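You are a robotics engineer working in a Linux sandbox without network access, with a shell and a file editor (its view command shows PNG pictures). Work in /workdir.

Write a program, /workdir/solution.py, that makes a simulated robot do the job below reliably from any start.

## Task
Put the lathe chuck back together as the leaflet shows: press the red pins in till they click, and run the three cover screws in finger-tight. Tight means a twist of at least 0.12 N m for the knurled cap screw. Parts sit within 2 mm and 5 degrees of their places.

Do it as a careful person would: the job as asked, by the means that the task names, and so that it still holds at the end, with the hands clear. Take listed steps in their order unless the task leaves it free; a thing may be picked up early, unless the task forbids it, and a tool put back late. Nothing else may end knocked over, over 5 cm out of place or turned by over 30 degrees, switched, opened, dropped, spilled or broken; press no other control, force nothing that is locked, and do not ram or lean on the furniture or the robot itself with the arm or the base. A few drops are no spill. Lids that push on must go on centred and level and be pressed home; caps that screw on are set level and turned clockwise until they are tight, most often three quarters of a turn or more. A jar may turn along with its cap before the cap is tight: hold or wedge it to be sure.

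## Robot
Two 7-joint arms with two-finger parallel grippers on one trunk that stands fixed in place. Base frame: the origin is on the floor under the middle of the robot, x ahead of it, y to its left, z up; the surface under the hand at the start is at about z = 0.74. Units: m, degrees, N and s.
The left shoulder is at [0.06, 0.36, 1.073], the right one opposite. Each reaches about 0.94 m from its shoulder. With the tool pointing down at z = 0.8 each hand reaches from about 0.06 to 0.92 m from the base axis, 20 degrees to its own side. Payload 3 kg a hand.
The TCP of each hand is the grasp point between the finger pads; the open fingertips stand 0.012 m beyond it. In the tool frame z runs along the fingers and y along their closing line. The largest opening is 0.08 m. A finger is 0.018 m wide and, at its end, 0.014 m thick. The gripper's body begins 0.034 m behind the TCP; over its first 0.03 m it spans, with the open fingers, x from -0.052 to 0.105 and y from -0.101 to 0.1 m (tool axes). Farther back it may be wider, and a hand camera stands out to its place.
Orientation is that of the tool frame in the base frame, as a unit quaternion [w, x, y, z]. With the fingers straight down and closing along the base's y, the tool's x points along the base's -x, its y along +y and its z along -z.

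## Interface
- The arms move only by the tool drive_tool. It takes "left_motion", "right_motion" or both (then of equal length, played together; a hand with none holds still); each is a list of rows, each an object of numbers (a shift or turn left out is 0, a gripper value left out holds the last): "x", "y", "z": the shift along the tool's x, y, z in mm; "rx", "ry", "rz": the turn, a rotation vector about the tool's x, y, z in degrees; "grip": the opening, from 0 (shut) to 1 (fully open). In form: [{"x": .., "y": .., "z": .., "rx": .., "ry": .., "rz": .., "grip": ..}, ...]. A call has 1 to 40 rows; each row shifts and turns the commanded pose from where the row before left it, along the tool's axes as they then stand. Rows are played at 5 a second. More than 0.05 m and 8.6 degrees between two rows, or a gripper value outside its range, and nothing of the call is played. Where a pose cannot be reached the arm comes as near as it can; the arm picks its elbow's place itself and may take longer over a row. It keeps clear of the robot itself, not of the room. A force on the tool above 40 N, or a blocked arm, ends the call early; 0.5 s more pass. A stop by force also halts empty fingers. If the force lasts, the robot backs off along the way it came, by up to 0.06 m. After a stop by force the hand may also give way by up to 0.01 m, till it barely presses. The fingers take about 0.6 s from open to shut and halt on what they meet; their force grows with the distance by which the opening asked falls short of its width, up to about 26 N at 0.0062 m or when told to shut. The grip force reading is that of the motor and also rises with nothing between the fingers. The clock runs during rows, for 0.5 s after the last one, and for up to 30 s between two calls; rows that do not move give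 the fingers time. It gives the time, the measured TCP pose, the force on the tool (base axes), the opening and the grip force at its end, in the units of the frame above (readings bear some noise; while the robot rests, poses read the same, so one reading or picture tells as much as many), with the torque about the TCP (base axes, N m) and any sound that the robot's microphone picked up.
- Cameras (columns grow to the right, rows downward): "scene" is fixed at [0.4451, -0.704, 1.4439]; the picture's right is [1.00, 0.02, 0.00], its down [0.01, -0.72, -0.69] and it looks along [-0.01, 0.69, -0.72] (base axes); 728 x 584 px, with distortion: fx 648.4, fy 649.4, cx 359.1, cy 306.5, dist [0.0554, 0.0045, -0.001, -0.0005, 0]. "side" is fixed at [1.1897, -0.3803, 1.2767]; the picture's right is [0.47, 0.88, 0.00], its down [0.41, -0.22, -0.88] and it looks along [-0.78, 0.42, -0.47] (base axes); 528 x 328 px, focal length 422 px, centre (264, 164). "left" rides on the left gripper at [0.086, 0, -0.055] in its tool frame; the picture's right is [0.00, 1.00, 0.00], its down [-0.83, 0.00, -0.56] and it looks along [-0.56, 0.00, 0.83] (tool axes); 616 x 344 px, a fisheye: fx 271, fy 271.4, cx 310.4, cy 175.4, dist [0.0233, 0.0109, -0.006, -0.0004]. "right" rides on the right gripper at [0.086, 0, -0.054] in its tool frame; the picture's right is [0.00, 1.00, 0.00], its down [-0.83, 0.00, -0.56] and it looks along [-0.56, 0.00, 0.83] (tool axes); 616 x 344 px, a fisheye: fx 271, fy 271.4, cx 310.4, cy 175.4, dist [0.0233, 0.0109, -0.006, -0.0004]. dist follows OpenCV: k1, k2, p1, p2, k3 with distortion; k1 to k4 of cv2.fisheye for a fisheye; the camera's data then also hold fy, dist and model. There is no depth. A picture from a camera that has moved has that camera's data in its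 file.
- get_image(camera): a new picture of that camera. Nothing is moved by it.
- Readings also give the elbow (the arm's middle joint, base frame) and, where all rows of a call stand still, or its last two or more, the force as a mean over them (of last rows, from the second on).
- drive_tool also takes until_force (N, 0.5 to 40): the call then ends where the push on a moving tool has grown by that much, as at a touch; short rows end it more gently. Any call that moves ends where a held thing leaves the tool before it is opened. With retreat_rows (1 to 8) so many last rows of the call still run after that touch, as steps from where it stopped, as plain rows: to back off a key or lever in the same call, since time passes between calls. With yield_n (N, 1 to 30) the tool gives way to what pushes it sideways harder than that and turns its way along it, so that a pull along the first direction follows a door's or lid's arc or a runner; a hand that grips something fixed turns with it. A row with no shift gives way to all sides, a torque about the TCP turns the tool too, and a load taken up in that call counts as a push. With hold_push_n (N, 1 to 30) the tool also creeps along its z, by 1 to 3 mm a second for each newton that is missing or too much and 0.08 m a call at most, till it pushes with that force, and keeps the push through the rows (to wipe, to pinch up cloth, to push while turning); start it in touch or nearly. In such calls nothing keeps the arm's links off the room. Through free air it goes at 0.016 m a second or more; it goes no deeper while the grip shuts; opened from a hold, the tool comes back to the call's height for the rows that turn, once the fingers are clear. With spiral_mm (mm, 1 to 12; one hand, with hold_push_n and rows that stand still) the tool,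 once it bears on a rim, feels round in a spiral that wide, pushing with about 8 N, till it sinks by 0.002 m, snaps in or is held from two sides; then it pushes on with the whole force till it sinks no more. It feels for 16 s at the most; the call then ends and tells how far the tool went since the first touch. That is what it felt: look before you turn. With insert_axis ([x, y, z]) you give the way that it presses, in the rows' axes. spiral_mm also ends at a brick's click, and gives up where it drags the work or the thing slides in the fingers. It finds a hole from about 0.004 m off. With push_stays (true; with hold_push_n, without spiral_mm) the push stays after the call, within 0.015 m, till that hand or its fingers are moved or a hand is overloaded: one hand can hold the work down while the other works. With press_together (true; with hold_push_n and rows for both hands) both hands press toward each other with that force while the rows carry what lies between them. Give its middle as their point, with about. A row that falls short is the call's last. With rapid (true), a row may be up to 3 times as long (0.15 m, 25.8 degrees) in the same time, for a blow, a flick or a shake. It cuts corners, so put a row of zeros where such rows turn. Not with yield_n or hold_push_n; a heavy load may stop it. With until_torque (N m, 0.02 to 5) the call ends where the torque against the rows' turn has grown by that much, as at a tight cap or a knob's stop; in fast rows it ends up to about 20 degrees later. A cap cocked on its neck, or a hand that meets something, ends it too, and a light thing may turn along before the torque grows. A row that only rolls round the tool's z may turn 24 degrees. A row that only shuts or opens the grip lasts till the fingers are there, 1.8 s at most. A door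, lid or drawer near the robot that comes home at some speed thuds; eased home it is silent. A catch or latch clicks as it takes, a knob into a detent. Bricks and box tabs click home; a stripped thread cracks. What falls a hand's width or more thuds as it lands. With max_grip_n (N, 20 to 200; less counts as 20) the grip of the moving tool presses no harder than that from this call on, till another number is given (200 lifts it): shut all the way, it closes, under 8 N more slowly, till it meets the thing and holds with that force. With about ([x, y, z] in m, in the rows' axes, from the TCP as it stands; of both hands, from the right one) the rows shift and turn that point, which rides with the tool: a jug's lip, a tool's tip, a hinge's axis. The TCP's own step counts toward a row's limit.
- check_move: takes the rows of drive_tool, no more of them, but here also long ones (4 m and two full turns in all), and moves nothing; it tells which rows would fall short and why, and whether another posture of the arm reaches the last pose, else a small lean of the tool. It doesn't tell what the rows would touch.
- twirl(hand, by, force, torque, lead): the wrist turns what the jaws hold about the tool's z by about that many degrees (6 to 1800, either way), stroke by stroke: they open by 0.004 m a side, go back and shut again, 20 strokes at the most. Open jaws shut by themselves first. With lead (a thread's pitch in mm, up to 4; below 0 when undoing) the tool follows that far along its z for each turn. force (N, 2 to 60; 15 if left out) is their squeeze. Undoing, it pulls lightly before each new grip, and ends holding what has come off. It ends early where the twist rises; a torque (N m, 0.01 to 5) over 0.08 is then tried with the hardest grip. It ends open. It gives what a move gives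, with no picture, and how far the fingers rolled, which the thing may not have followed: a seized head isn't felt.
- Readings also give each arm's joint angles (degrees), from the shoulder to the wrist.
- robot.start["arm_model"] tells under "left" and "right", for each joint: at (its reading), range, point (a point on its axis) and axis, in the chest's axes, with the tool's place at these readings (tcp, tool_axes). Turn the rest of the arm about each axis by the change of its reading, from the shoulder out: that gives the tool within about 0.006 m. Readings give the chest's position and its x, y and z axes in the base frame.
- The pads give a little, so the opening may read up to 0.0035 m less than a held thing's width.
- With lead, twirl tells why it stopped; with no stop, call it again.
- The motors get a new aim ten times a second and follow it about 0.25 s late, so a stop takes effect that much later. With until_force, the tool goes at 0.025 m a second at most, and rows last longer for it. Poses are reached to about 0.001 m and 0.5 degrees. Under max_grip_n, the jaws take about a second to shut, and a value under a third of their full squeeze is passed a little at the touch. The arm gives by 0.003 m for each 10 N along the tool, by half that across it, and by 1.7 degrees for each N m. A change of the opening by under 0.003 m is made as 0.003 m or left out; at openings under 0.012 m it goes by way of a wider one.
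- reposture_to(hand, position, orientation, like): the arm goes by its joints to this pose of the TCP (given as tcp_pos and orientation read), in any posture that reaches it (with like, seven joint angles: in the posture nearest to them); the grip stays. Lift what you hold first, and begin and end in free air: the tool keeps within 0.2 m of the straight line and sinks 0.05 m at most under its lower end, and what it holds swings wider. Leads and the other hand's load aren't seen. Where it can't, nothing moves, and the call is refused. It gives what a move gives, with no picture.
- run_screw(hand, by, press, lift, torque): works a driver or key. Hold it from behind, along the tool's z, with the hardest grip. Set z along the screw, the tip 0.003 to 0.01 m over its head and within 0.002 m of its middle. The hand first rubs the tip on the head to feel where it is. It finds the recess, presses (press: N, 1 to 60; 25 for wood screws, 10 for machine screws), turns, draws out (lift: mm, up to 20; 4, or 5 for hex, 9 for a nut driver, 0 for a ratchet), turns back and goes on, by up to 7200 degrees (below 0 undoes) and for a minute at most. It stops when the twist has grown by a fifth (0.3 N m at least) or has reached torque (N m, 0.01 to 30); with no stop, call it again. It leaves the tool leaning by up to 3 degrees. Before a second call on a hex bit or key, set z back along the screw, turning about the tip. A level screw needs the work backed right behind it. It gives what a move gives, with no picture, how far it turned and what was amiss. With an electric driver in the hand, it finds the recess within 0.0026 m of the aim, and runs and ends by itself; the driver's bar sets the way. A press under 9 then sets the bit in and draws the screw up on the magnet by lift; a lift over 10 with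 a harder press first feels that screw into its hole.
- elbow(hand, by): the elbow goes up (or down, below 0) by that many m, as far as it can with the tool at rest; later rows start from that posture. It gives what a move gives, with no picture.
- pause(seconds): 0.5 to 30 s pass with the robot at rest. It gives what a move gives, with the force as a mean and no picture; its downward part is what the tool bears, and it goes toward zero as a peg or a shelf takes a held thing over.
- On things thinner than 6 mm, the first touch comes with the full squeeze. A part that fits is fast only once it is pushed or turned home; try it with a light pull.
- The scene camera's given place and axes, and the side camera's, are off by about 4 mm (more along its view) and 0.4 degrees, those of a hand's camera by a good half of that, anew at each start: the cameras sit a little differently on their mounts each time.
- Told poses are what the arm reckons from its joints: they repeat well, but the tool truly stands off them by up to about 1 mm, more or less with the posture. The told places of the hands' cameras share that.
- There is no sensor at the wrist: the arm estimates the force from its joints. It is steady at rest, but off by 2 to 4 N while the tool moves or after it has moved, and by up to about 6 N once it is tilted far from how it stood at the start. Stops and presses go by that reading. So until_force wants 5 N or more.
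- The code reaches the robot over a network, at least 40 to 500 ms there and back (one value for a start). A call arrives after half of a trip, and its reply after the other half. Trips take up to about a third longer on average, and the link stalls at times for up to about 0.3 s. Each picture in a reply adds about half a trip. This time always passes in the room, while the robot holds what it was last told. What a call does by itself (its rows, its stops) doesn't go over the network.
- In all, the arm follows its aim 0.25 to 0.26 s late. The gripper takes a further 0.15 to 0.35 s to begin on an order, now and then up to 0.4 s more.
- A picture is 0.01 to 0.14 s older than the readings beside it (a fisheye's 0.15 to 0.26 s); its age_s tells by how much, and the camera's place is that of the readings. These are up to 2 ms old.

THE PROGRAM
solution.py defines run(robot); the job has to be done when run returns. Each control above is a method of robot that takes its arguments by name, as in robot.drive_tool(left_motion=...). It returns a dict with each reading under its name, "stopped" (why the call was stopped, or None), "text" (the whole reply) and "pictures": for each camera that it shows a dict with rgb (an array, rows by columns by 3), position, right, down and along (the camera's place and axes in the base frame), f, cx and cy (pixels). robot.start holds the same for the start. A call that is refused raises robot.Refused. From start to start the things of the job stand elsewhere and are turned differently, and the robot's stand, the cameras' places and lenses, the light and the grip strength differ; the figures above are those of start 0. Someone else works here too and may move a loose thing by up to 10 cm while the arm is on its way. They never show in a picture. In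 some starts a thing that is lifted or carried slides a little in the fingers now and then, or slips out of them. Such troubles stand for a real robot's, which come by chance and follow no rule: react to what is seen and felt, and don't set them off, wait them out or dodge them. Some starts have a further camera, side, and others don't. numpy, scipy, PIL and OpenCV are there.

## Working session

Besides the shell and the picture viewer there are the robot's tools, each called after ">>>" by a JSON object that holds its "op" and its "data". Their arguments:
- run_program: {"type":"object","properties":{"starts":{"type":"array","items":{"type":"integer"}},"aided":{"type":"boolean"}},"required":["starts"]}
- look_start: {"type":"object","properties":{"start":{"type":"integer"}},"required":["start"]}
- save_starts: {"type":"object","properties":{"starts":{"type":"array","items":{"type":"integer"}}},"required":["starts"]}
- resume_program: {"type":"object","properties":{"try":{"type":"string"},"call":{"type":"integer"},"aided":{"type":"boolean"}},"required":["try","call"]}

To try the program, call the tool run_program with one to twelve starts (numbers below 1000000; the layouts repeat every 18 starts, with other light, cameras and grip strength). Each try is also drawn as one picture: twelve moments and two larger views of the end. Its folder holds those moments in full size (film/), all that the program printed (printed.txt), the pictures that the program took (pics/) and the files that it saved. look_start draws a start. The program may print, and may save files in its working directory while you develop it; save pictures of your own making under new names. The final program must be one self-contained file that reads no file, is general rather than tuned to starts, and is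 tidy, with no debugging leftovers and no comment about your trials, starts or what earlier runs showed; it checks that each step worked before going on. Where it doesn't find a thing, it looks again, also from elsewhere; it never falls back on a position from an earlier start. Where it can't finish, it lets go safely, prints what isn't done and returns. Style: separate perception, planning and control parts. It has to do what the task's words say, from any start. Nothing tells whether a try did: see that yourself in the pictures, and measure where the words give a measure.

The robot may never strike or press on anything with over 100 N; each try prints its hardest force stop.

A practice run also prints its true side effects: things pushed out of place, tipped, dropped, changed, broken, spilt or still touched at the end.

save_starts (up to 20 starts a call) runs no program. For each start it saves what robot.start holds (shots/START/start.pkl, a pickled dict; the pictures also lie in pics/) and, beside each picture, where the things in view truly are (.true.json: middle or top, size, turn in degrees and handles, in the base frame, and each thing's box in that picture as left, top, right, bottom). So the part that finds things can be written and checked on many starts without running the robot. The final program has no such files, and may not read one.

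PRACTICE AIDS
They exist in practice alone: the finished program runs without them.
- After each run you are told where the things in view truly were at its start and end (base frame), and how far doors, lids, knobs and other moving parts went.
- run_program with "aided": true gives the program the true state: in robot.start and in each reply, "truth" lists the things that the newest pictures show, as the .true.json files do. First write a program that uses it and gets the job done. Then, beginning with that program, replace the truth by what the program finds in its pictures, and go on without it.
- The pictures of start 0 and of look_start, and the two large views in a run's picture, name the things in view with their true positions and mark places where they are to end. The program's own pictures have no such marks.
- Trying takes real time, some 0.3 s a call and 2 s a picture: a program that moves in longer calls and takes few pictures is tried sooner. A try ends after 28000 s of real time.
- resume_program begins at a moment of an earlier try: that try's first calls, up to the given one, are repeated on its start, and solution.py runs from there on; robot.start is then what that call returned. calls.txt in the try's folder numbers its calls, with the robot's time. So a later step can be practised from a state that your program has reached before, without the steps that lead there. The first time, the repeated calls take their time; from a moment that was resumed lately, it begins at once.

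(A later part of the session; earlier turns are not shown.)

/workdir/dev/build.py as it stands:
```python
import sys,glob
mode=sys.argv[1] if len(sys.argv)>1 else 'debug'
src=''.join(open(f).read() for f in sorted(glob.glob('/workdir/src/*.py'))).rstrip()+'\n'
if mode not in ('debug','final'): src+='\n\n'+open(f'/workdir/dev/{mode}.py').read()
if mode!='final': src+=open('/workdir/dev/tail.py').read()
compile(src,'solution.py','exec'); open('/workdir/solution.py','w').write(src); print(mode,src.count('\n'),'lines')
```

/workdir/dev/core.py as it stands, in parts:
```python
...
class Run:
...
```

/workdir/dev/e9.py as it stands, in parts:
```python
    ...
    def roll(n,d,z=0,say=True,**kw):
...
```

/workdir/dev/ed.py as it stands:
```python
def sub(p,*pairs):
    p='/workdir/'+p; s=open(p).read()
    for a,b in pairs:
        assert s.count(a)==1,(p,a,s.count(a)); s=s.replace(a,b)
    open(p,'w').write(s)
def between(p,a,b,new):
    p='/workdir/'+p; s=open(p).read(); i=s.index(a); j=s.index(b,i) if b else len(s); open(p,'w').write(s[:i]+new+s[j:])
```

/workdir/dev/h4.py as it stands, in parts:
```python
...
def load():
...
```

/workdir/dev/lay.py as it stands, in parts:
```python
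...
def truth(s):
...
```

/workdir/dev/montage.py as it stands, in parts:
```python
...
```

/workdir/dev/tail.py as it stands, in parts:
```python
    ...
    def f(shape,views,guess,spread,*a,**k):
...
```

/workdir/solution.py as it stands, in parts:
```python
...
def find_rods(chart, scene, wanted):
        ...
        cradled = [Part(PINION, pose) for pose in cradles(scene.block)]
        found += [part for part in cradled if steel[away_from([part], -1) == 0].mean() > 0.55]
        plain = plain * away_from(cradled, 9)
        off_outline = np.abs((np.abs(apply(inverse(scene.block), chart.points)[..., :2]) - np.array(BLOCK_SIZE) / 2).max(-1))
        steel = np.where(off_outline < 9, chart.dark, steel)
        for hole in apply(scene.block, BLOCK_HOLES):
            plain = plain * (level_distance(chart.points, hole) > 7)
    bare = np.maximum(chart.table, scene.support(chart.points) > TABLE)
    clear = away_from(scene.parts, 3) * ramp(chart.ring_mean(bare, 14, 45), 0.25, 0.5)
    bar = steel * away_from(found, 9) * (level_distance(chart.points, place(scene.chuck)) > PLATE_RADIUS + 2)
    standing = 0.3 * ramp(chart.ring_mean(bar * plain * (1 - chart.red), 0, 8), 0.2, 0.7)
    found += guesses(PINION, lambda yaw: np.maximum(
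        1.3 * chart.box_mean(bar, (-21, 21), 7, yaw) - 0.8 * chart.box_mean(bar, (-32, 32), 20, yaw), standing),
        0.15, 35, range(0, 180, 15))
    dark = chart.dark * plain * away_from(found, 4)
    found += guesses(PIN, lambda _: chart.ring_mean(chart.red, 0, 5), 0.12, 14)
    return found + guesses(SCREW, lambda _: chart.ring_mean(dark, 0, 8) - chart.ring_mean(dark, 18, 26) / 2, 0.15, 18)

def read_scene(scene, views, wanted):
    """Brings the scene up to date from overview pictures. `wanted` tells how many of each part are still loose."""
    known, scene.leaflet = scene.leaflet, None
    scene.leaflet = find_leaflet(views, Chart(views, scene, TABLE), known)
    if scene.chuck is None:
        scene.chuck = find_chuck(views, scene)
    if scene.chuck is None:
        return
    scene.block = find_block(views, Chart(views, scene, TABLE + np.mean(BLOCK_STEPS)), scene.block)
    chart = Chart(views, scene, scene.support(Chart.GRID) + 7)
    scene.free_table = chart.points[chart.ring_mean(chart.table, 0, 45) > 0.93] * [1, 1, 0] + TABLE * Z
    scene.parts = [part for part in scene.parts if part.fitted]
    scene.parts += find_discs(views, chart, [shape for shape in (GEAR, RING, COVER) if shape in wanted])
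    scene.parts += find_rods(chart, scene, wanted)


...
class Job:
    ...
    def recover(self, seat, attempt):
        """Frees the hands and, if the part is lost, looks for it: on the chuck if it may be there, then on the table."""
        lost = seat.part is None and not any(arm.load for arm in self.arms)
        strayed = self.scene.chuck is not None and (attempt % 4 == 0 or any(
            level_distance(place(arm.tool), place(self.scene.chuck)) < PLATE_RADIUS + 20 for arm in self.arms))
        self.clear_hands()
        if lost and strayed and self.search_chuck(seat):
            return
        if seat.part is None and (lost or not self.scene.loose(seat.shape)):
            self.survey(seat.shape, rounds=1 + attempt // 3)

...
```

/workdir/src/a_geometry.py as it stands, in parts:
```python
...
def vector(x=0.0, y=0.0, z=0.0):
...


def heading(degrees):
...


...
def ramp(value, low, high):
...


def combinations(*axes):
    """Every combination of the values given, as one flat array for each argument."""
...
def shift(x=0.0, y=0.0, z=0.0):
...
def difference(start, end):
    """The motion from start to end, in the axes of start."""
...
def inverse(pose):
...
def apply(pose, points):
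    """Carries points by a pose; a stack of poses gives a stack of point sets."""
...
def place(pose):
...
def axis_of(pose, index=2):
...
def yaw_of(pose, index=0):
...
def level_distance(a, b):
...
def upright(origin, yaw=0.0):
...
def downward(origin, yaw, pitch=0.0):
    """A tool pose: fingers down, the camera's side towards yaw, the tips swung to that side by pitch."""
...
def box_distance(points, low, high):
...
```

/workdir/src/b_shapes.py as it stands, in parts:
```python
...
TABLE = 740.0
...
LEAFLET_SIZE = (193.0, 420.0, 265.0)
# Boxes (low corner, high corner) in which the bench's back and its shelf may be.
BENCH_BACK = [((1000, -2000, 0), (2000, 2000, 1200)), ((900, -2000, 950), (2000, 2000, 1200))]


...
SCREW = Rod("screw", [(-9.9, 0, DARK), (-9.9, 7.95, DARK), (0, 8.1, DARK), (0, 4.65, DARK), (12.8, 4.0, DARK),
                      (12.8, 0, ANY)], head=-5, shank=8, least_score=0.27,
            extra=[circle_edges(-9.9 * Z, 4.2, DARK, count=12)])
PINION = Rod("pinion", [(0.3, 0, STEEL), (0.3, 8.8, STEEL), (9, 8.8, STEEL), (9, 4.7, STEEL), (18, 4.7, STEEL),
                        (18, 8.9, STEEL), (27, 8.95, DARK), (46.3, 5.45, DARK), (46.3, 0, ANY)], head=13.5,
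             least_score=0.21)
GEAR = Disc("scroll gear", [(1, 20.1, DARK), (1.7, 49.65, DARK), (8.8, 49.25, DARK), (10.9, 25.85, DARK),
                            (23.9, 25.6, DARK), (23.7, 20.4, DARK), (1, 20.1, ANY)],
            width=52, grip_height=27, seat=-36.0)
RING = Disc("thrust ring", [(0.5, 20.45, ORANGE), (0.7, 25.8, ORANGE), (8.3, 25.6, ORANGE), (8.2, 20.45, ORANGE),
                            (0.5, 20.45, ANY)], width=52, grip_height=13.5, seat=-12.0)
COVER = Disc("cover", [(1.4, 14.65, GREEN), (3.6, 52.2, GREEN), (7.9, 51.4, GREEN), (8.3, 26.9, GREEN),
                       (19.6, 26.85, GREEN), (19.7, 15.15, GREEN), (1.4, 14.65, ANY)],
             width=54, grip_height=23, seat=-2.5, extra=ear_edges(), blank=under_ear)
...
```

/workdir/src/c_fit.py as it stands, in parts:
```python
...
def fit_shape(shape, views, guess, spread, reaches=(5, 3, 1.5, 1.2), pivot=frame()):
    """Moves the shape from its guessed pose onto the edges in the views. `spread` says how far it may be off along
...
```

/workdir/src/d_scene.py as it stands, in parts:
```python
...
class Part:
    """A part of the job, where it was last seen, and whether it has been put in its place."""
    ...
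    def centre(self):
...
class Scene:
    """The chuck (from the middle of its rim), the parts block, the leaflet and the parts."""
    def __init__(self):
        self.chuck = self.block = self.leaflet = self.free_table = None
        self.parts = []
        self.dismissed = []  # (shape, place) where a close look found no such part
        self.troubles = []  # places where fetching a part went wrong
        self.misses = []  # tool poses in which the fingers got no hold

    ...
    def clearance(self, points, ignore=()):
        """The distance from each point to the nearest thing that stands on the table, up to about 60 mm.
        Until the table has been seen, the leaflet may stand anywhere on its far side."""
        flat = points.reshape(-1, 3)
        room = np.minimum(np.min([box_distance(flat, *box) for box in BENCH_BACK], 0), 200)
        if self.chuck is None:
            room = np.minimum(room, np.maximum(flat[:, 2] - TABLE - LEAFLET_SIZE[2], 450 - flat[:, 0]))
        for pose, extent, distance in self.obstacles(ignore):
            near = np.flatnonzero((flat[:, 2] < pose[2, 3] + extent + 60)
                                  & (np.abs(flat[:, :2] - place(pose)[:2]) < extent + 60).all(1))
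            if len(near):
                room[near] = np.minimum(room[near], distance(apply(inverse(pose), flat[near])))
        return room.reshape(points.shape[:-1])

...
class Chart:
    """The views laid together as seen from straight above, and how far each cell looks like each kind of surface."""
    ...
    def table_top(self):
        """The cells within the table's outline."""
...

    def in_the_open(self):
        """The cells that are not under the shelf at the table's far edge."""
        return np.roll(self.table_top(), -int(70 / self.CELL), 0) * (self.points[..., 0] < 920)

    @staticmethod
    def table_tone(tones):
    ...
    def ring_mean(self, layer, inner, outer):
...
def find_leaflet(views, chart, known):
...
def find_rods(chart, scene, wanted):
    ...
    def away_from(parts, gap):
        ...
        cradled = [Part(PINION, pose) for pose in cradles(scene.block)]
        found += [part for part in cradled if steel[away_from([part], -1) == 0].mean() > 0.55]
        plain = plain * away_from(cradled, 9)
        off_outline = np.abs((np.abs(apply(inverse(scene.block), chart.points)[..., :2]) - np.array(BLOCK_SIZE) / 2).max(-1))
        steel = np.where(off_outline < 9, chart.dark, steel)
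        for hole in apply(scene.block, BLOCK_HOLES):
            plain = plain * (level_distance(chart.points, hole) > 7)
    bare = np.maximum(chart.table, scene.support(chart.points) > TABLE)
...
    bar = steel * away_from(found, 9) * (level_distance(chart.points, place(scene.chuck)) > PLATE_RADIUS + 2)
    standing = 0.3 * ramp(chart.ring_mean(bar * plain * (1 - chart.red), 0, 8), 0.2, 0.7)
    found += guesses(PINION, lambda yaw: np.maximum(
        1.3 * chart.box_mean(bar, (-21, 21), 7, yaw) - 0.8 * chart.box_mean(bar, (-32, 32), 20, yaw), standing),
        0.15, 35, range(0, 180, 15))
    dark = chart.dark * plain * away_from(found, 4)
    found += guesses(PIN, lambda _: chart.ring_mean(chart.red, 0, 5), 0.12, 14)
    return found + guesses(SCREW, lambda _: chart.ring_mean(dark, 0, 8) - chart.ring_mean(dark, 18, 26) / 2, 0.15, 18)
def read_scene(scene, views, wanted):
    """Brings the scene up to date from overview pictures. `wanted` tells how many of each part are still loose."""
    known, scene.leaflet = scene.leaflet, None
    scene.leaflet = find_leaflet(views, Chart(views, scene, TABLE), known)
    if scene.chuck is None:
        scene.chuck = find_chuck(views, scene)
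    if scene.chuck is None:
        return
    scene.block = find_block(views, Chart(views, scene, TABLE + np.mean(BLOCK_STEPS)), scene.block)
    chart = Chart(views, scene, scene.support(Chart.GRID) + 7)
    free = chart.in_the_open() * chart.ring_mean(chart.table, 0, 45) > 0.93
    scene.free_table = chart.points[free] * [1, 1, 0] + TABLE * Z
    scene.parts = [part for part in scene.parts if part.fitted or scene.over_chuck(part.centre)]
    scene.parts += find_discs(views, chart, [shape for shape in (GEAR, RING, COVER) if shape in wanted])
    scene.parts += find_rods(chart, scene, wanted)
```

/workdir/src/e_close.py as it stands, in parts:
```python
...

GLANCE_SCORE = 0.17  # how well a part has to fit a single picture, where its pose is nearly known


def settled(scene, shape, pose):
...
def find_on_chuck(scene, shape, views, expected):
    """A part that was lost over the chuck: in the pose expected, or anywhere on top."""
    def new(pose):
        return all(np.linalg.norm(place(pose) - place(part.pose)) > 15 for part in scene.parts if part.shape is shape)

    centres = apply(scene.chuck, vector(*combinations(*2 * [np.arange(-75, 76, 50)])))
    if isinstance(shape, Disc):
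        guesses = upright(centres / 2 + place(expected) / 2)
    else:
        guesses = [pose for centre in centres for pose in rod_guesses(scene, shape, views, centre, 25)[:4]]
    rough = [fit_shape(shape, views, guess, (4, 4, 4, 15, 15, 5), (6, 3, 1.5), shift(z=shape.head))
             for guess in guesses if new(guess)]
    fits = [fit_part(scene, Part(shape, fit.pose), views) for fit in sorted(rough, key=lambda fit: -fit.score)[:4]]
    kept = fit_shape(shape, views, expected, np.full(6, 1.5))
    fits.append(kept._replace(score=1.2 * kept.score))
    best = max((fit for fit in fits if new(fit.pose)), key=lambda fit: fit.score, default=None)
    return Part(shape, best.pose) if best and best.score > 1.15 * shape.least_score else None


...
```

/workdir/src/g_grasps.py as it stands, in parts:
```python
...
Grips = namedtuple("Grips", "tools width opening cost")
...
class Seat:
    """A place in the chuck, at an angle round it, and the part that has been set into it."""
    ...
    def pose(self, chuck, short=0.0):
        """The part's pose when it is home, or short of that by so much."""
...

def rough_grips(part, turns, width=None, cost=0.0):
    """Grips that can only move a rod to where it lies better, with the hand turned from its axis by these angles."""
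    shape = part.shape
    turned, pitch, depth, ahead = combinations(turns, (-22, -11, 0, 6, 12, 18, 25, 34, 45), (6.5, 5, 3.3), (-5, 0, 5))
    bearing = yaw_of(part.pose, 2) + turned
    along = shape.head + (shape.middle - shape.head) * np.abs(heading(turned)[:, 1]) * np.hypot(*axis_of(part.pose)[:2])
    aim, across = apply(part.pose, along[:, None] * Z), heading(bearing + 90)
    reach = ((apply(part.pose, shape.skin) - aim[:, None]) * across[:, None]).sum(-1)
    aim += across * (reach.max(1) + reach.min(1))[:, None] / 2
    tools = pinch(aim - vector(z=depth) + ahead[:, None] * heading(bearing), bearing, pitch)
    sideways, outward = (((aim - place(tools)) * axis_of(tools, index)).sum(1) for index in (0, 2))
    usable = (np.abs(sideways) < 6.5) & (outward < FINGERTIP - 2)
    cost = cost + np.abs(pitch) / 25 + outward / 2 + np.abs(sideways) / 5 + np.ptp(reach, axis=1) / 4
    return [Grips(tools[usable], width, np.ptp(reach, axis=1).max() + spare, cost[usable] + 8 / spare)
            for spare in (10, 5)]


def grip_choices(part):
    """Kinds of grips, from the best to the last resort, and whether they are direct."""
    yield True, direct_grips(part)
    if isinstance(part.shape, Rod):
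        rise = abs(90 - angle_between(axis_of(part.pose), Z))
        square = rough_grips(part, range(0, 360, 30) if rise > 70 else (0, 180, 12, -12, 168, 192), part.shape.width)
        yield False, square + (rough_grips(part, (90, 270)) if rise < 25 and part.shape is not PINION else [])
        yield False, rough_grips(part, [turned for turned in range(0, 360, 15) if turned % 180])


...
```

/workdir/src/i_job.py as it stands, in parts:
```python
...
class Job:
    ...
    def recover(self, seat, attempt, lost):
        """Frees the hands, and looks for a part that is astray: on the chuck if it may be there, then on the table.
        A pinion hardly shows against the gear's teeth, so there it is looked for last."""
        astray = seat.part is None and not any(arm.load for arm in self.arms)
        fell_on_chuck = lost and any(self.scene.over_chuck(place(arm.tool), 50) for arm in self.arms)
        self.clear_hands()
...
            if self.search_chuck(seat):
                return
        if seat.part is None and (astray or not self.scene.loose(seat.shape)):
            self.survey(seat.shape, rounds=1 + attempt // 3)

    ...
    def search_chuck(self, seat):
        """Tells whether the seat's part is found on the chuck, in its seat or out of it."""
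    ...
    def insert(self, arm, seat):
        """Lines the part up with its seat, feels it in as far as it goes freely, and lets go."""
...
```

View /workdir/dev/m.png

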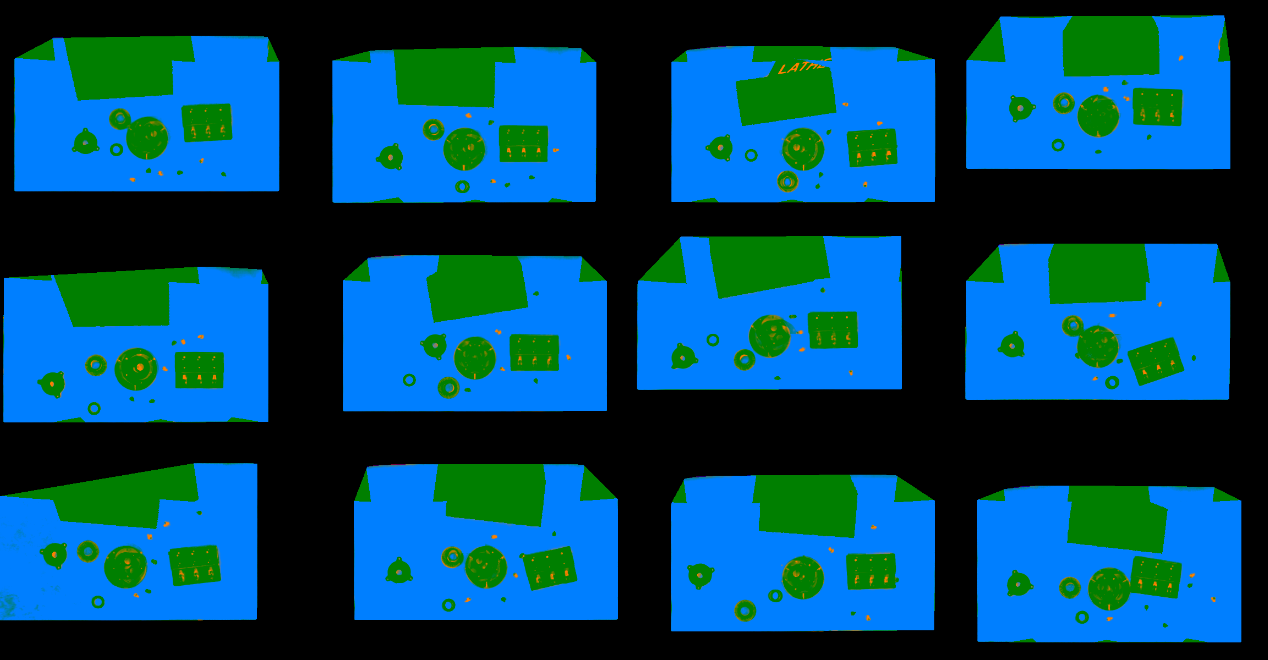

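```bash
cd /workdir && python - <<'E'
import sys; sys.path.insert(0,'dev')
from ed import *
sub('src/b_shapes.py',('''# Boxes (low corner, high corner) in which the bench's back and its shelf may be.
BENCH_BACK = [((1000, -2000, 0), (2000, 2000, 1200)), ((900, -2000, 950), (2000, 2000, 1200))]
''',''))
sub('src/d_scene.py',
 ('room = np.minimum(np.min([box_distance(flat, *box) for box in BENCH_BACK], 0), 200)','room = np.minimum(self.back_wall - flat[:, 0], 200)'),
 ('''        self.parts = []
        self.dismissed''','''        self.back_wall = 900.0  # the x beyond which the bench's back and its shelves stand
        self.parts = []
        self.dismissed'''),
 ('''
    def in_the_open(self):
        """The cells that are not under the shelf at the table's far edge."""
        return np.roll(self.table_top(), -int(70 / self.CELL), 0) * (self.points[..., 0] < 920)
''',''),
 ('clear = chart.in_the_open() * away_from(scene.parts, 3) * ramp(chart.ring_mean(bare, 14, 45), 0.25, 0.5)',
  '''clear = away_from(scene.parts, 3) * ramp(chart.ring_mean(bare, 14, 45), 0.25, 0.5)
    clear *= chart.points[..., 0] < scene.back_wall - 30'''),
 ('''    free = chart.in_the_open() * chart.ring_mean(chart.table, 0, 45) > 0.93
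    scene.free_table = chart.points[free] * [1, 1, 0] + TABLE * Z
''','''    scene.free_table = chart.points[chart.ring_mean(chart.table, 0, 45) > 0.93] * [1, 1, 0] + TABLE * Z
'''),
 ('''    known, scene.leaflet = scene.leaflet, None
    scene.leaflet = find_leaflet(views, Chart(views, scene, TABLE), known)
    if scene.chuck is None:
''','''    known, scene.leaflet = scene.leaflet, None
    chart = Chart(views, scene, TABLE)
    scene.leaflet = find_leaflet(views, chart, known)
    if scene.chuck is None:
        scene.back_wall = max((chart.table_top() * chart.points[..., 0]).max() - 20, scene.back_wall)
'''))
between('src/g_grasps.py','def rough_grips(','def grip_choices(','''def rough_grips(part, turns, width=None):
    """Grips that can only move a rod to where it lies better, with the hand turned from its axis by these angles.
    They aim to have the rod deep between the pads and near their middle."""
    shape = part.shape
    turned, pitch, sideways, outward = combinations(turns, (-22, -11, 0, 6, 12, 18, 25, 34, 45), (-5.5, 0, 5.5),
                                                    (5.5, 7, 8.5, 9.8))
    bearing = yaw_of(part.pose, 2) + turned
    along = shape.head + (shape.middle - shape.head) * np.abs(heading(turned)[:, 1]) * np.hypot(*axis_of(part.pose)[:2])
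    aim, across = apply(part.pose, along[:, None] * Z), heading(bearing + 90)
    reach = ((apply(part.pose, shape.skin) - aim[:, None]) * across[:, None]).sum(-1)
    aim += across * (reach.max(1) + reach.min(1))[:, None] / 2
    tools = downward(aim, bearing, pitch) @ shift(x=-sideways, z=-outward)
    cost = np.abs(pitch) / 25 + outward / 2 + np.abs(sideways) / 5 + np.ptp(reach, axis=1) / 4
    return [Grips(tools, width, np.ptp(reach, axis=1).max() + spare, cost + 8 / spare) for spare in (10, 5)]


''')
E
cat dev/mock.py
```

```text
from core import *
import os
class FakeRobot:
    class Refused(Exception): pass
    def __init__(s,st): s.start=st
def chucks():
    f='/workdir/dev/chucks.pkl'
    if not os.path.exists(f):
        C={}
        for s in range(18):
            V=[view(f'/workdir/shots/{s}/pics/000_{h}.png') for h in ('left','right')]; sc=Scene()
            sc.leaflet=find_leaflet(V,Chart(V,sc,TABLE)); p=find_chuck(V,sc); C[s]=None if p is None else np.round(place(p)); print(s,C[s],None if p is None else yaw_of(p))
        pickle.dump(C,open(f,'wb'))
    return pickle.load(open(f,'rb'))
def put(arm,pose,opening=80.):
    r=arm.link.reply; x,y,z,w=Rotation.from_matrix(pose[:3,:3]).as_quat(); r[arm.side+'_tcp_pos']=place(pose)/1000; r[arm.side+'_orientation']=[w,x,y,z]
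    r[arm.side+'_joint angles']=arm.kinematics.solve(pose[None])[0][0]; r[arm.side+'_width']=opening/1000
def job(s,seed=0):
    rng=np.random.default_rng(seed+s); J=Job(FakeRobot(dict(start_of(s)))); sc=J.scene; c=chucks()[s%18]
    sc.chuck=upright(vector(20+50*round((c[0]-20)/50),50*round(c[1]/50),810)); T=truth(s)
    for t in T:
        c=1000*np.array(t['centre']); n=t['name']
        if n=='leaflet': sc.leaflet=upright(vector(*c[:2],740),t['yaw']+90)
        if n=='parts block': sc.block=upright(vector(*c[:2],740),t['yaw']+90)
    if sc.leaflet is None: sc.leaflet=upright(vector(900,150,740))
    sc.parts=[Part(PINION,p) for p in cradles(sc.block)]
    for t in T:
        c=1000*np.array(t['centre']); n=t['name']
        for k,sh in (('gear',GEAR),('ring',RING),('cover',COVER)):
            if k in n: sc.parts.append(Part(sh,upright(vector(*c[:2],740),t['yaw'])))
        for k,sh in (('retaining',PIN),('screw',SCREW)):
            if k in n:
                best=None
                for yaw in rng.permutation([0,90,180,270]):
                    p=lying(c,t['yaw']+yaw,t['tilt']-90)@shift(z=-sh.middle); pts=apply(p,np.vstack([r.point for r in sh.rims])); room=sc.clearance(pts).min()
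                    if best is None or min(room,0)>best[0]: best=(min(room,0),p)
                sc.parts.append(Part(sh,settled(sc,sh,best[1])))
    g=Chart.GRID[::4,::4].reshape(-1,3)+TABLE*Z; g=g[(g[:,0]>290)&(g[:,0]<900)&(abs(g[:,1])<520)]; sc.free_table=g[sc.clearance(g+7*Z)>45]
    for a in J.arms: a.chuck=sc.chuck; put(a,downward(vector(400,470*a.sign,1050),180)); a.parked=True
    return J
if __name__=='__main__': print(chucks())
```

```bash
cd /workdir/dev; python - <<'E'
from ed import *
sub('dev/mock.py',("T=truth(s)\n","T=truth(s); sc.back_wall=sc.chuck[0,3]+445\n"))
E
export OMP_NUM_THREADS=1; (timeout 570 python p2.py 7 6 0 1 2 3 4 5 8 > p2a.txt 2>&1 & timeout 570 python p2.py 16 13 9 10 11 12 14 15 17 > p2b.txt 2>&1; wait); cat p2a.txt p2b.txt; python -c "
import pickle; print({k:v[0] for k,v in pickle.load(open('chucks.pkl','rb')).items()})" | sed 's/np.float64//g'
```

```text
7 l l r !l r !l18v0l !l?v0l r6v0r l15 r?v0rs240 rv0rs240 rs240 t82
6 l l r r r r?v0r r?v0r !l l !l12v0ls240 rs240 r?11v0rs240 t60
0 l !r !l !l !l rv0r r r l lv0ls240 !ls240 rs240 t49
1 l l r r r r?v0r r r l !l18v3ls240 rs240 rs240 t47
2 l l r r r r?v0r r r34v0r l rs240 rs240 rs240 t47
3 l l r r r r?v0r r !l l r?12v2rs240 rs240 rs240 t62
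4 l r r r r r r r l rs240 r?v0rs240 rs240 t40
5 l l r r r !l r?v0r r l r22v0rs240 r45v0rs240 rv0rs240 t67
8 l l30 r r r !l r r l r11v0rs240 rs240 rs240 t41
16 !r l r r r r?18v0r !l r?34v27r l rv0rs240 r?34v0rs240 rs240 t93
13 l r r r r r?12v0r r?11v0r r l rv0rs240 r?v0rs240 r?v0rs240 t71
9 l l r !l r !l?12v0l r?v0r r l rv4rs240 rv45rs240 rs240 t71
10 l l r r r !lv0l r r l r?v0rs240 rv0rs240 rs240 t57
11 l l r r r r !l rv0r l rv0rs240 rs240 rv0rs240 t59
12 l l r r r r?v0r r rv0r l r?v0rs240 rs240 rs240 t53
14 l l !l r r r?v0r r?v0r rv0r l rv0rs240 rv0rs240 r?11v0rs240 t74
15 l l r r7 r r r?v0r r l r?v0rs240 rv0rs240 rv0rs240 t64
{0: (521.0), 1: (571.0), 2: (519.0), 3: (471.0), 4: (569.0), 5: (470.0), 6: (620.0), 7: (471.0), 8: (470.0), 9: (519.0), 10: (519.0), 11: (470.0), 12: (618.0), 13: (571.0), 14: (570.0), 15: (570.0), 16: (520.0), 17: (472.0)}
```

```bash
cd /workdir && python dev/build.py debug && cd dev && cat > k8.py <<'E'
from core import *
# on-chuck search in pictures with nothing lost there (false finds), and the one with a standing pin
for d,shape in (('021_start16','red pin'),('021_start10','red pin'),('021_start5','pinion')):
    r=Run(d); seen=[]; chuck=[f['pose'] for f in r.rec['fits'] if f['shape']=='chuck'][-1]
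    cnt=Counter(tuple(v[0] for v in f['views']) for f in r.rec['fits'] if f['shape']==shape)
    for ids in [k for k,n in cnt.items() if n>1000][:2]:
        k=[i for i,f in enumerate(r.rec['fits']) if tuple(v[0] for v in f['views'])==ids][0]; sh,vs,f=r.fit(k)
        sc=Scene(); sc.chuck=chuck; sc.parts=[Part(s,Seat(s).pose(chuck),True) for s in (GEAR,RING)]
        T=[t for t in r.rec['views'][ids[0]]['truth'] if t['name']=='retaining pin' and level_distance(1000*np.array(t['centre']),place(chuck))<100]
        for s in (sh,SCREW):
            t0=time.time(); least=s.least_score; s.least_score=0.01
            exp=Seat(s,240).pose(chuck,5); p=find_on_chuck(sc,s,vs,exp); s.least_score=least
            fit=fit_shape(s,vs,p.pose,np.full(6,.5),(1.2,1.2))
            print(d,ids,s.name,p.centre.round(),axis_of(p.pose).round(2),'score %.2f'%fit.score,'t %.0f'%(time.time()-t0),[t['centre'] for t in T])
E
OMP_NUM_THREADS=1 python k8.py
```

```text
debug 2007 lines
021_start16 (43, 44) red pin [500. -63. 805.] [0.64 0.15 0.75] score 0.26 t 14 [[0.599, -0.062, 0.756]]
021_start16 (43, 44) screw [551. -32. 799.] [-0.79 -0.54  0.31] score 0.37 t 16 [[0.599, -0.062, 0.756]]
021_start16 (48, 49) red pin [500. -64. 805.] [0.44 0.39 0.81] score 0.28 t 14 [[0.599, -0.062, 0.756]]
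021_start16 (48, 49) screw [553. -34. 799.] [-0.85 -0.47  0.21] score 0.38 t 16 [[0.599, -0.062, 0.756]]
021_start10 (48, 49) red pin [490. -52. 817.] [-0.02 -0.06 -1.  ] score 0.52 t 15 [[0.49, 0.052, 0.81], [0.49, -0.052, 0.816]]
021_start10 (48, 49) screw [ 469. -127.  748.] [-0.52 -0.84 -0.11] score 0.55 t 16 [[0.49, 0.052, 0.81], [0.49, -0.052, 0.816]]
021_start5 (49, 50) pinion [486.   5. 766.] [ 0.26 -0.79  0.56] score 0.33 t 26 []
021_start5 (49, 50) screw [508. -55. 792.] [ 0.38  0.81 -0.45] score 0.47 t 15 []
021_start5 (53, 54) pinion [471. -37. 797.] [ 0.41 -0.78  0.47] score 0.38 t 27 []
021_start5 (53, 54) screw [509. -54. 790.] [ 0.55  0.76 -0.35] score 0.47 t 16 []
```

```bash
cd /workdir && python - <<'E'
import sys; sys.path.insert(0,'dev')
from ed import *
sub('src/e_close.py',('''    return Part(shape, best.pose) if best and best.score > 1.15 * shape.least_score else None''',
'''    least = CLUTTER_SCORE if isinstance(shape, Rod) else shape.least_score
    return Part(shape, best.pose) if best and best.score > least else None'''),
('''is nearly known
''','''is nearly known
CLUTTER_SCORE = 0.4  # how well a rod has to fit among the chuck's many edges
'''))
sub('src/i_job.py',('''then on the table.
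        A pinion hardly shows against the gear's teeth, so there it is looked for last."""''','''then on the table."""'''),
('''        if astray and self.left.chuck is not None and (attempt % 4 == 0 or (fell_on_chuck and seat.shape is not PINION)):
            if self.search_chuck(seat):
                return
''','''        if astray and self.left.chuck is not None and (fell_on_chuck or attempt % 4 == 0) and self.search_chuck(seat):
            return
'''))
E
cd dev; cat > k9.py <<'E'
from core import *
for s in (2,8,13,14):
    r=Run('021_start%d'%s); chuck=[f['pose'] for f in r.rec['fits'] if f['shape']=='chuck'][-1]
    k=[i for i,f in enumerate(r.rec['fits']) if f['shape']=='cover' and len(f['views'])==2 and f['pose'][2,3]>790][0]; sh,vs,f=r.fit(k)
    sc=Scene(); sc.chuck=chuck; sc.parts=[Part(s,Seat(s,60).pose(chuck),True) for s in (GEAR,RING,COVER)]
    import core; core.CLUTTER_SCORE=0.01
    p=find_on_chuck(sc,SCREW,vs,Seat(SCREW,60).pose(chuck,6.7)); fit=fit_shape(SCREW,vs,p.pose,np.full(6,.5),(1.2,1.2))
    print(s,apply(inverse(chuck),p.centre).round(),axis_of(p.pose).round(2),'score %.2f'%fit.score)
    sc.parts.pop(); t0=time.time(); p=find_on_chuck(sc,COVER,vs,Seat(COVER,60).pose(chuck)@upright(vector(15,-10,4),30)); print('  cover',p and difference(Seat(COVER,60).pose(chuck),p.pose).round(1),'t %.0f'%(time.time()-t0))
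E
OMP_NUM_THREADS=1 python k9.py
```

```text
2 [ 73.  55. -55.] [ 0.67 -0.57  0.47] score 0.18
  cover [ 0.3 -0.2 -0.7 -0.2  0.2  0. ] t 12
8 [-27.  51.  10.] [0.42 0.16 0.9 ] score 0.26
  cover [ 0.2 -0.  -0.3  0.1 -0.1 -0.4] t 12
13 [ -9.  68. -41.] [ 0.06  0.07 -1.  ] score 0.26
  cover [-0.1 -0.1 -0.3 -0.1  0.3 -0.3] t 12
14 [-31.  50.  10.] [-0.18  0.07  0.98] score 0.25
  cover [ 0.5  0.4 -0.7  0.1 -0.3  0. ] t 13
```

```bash
cd /workdir && python dev/build.py debug && wc -l solution.py src/*.py && ls runs | tail -5
```

```text
debug 2007 lines
  2007 solution.py
   134 src/a_geometry.py
   225 src/b_shapes.py
   155 src/c_fit.py
   314 src/d_scene.py
   123 src/e_close.py
   192 src/f_planning.py
   229 src/g_grasps.py
   170 src/h_control.py
   409 src/i_job.py
  3958 total
021_start2
021_start3
021_start5
021_start6
021_start8
```

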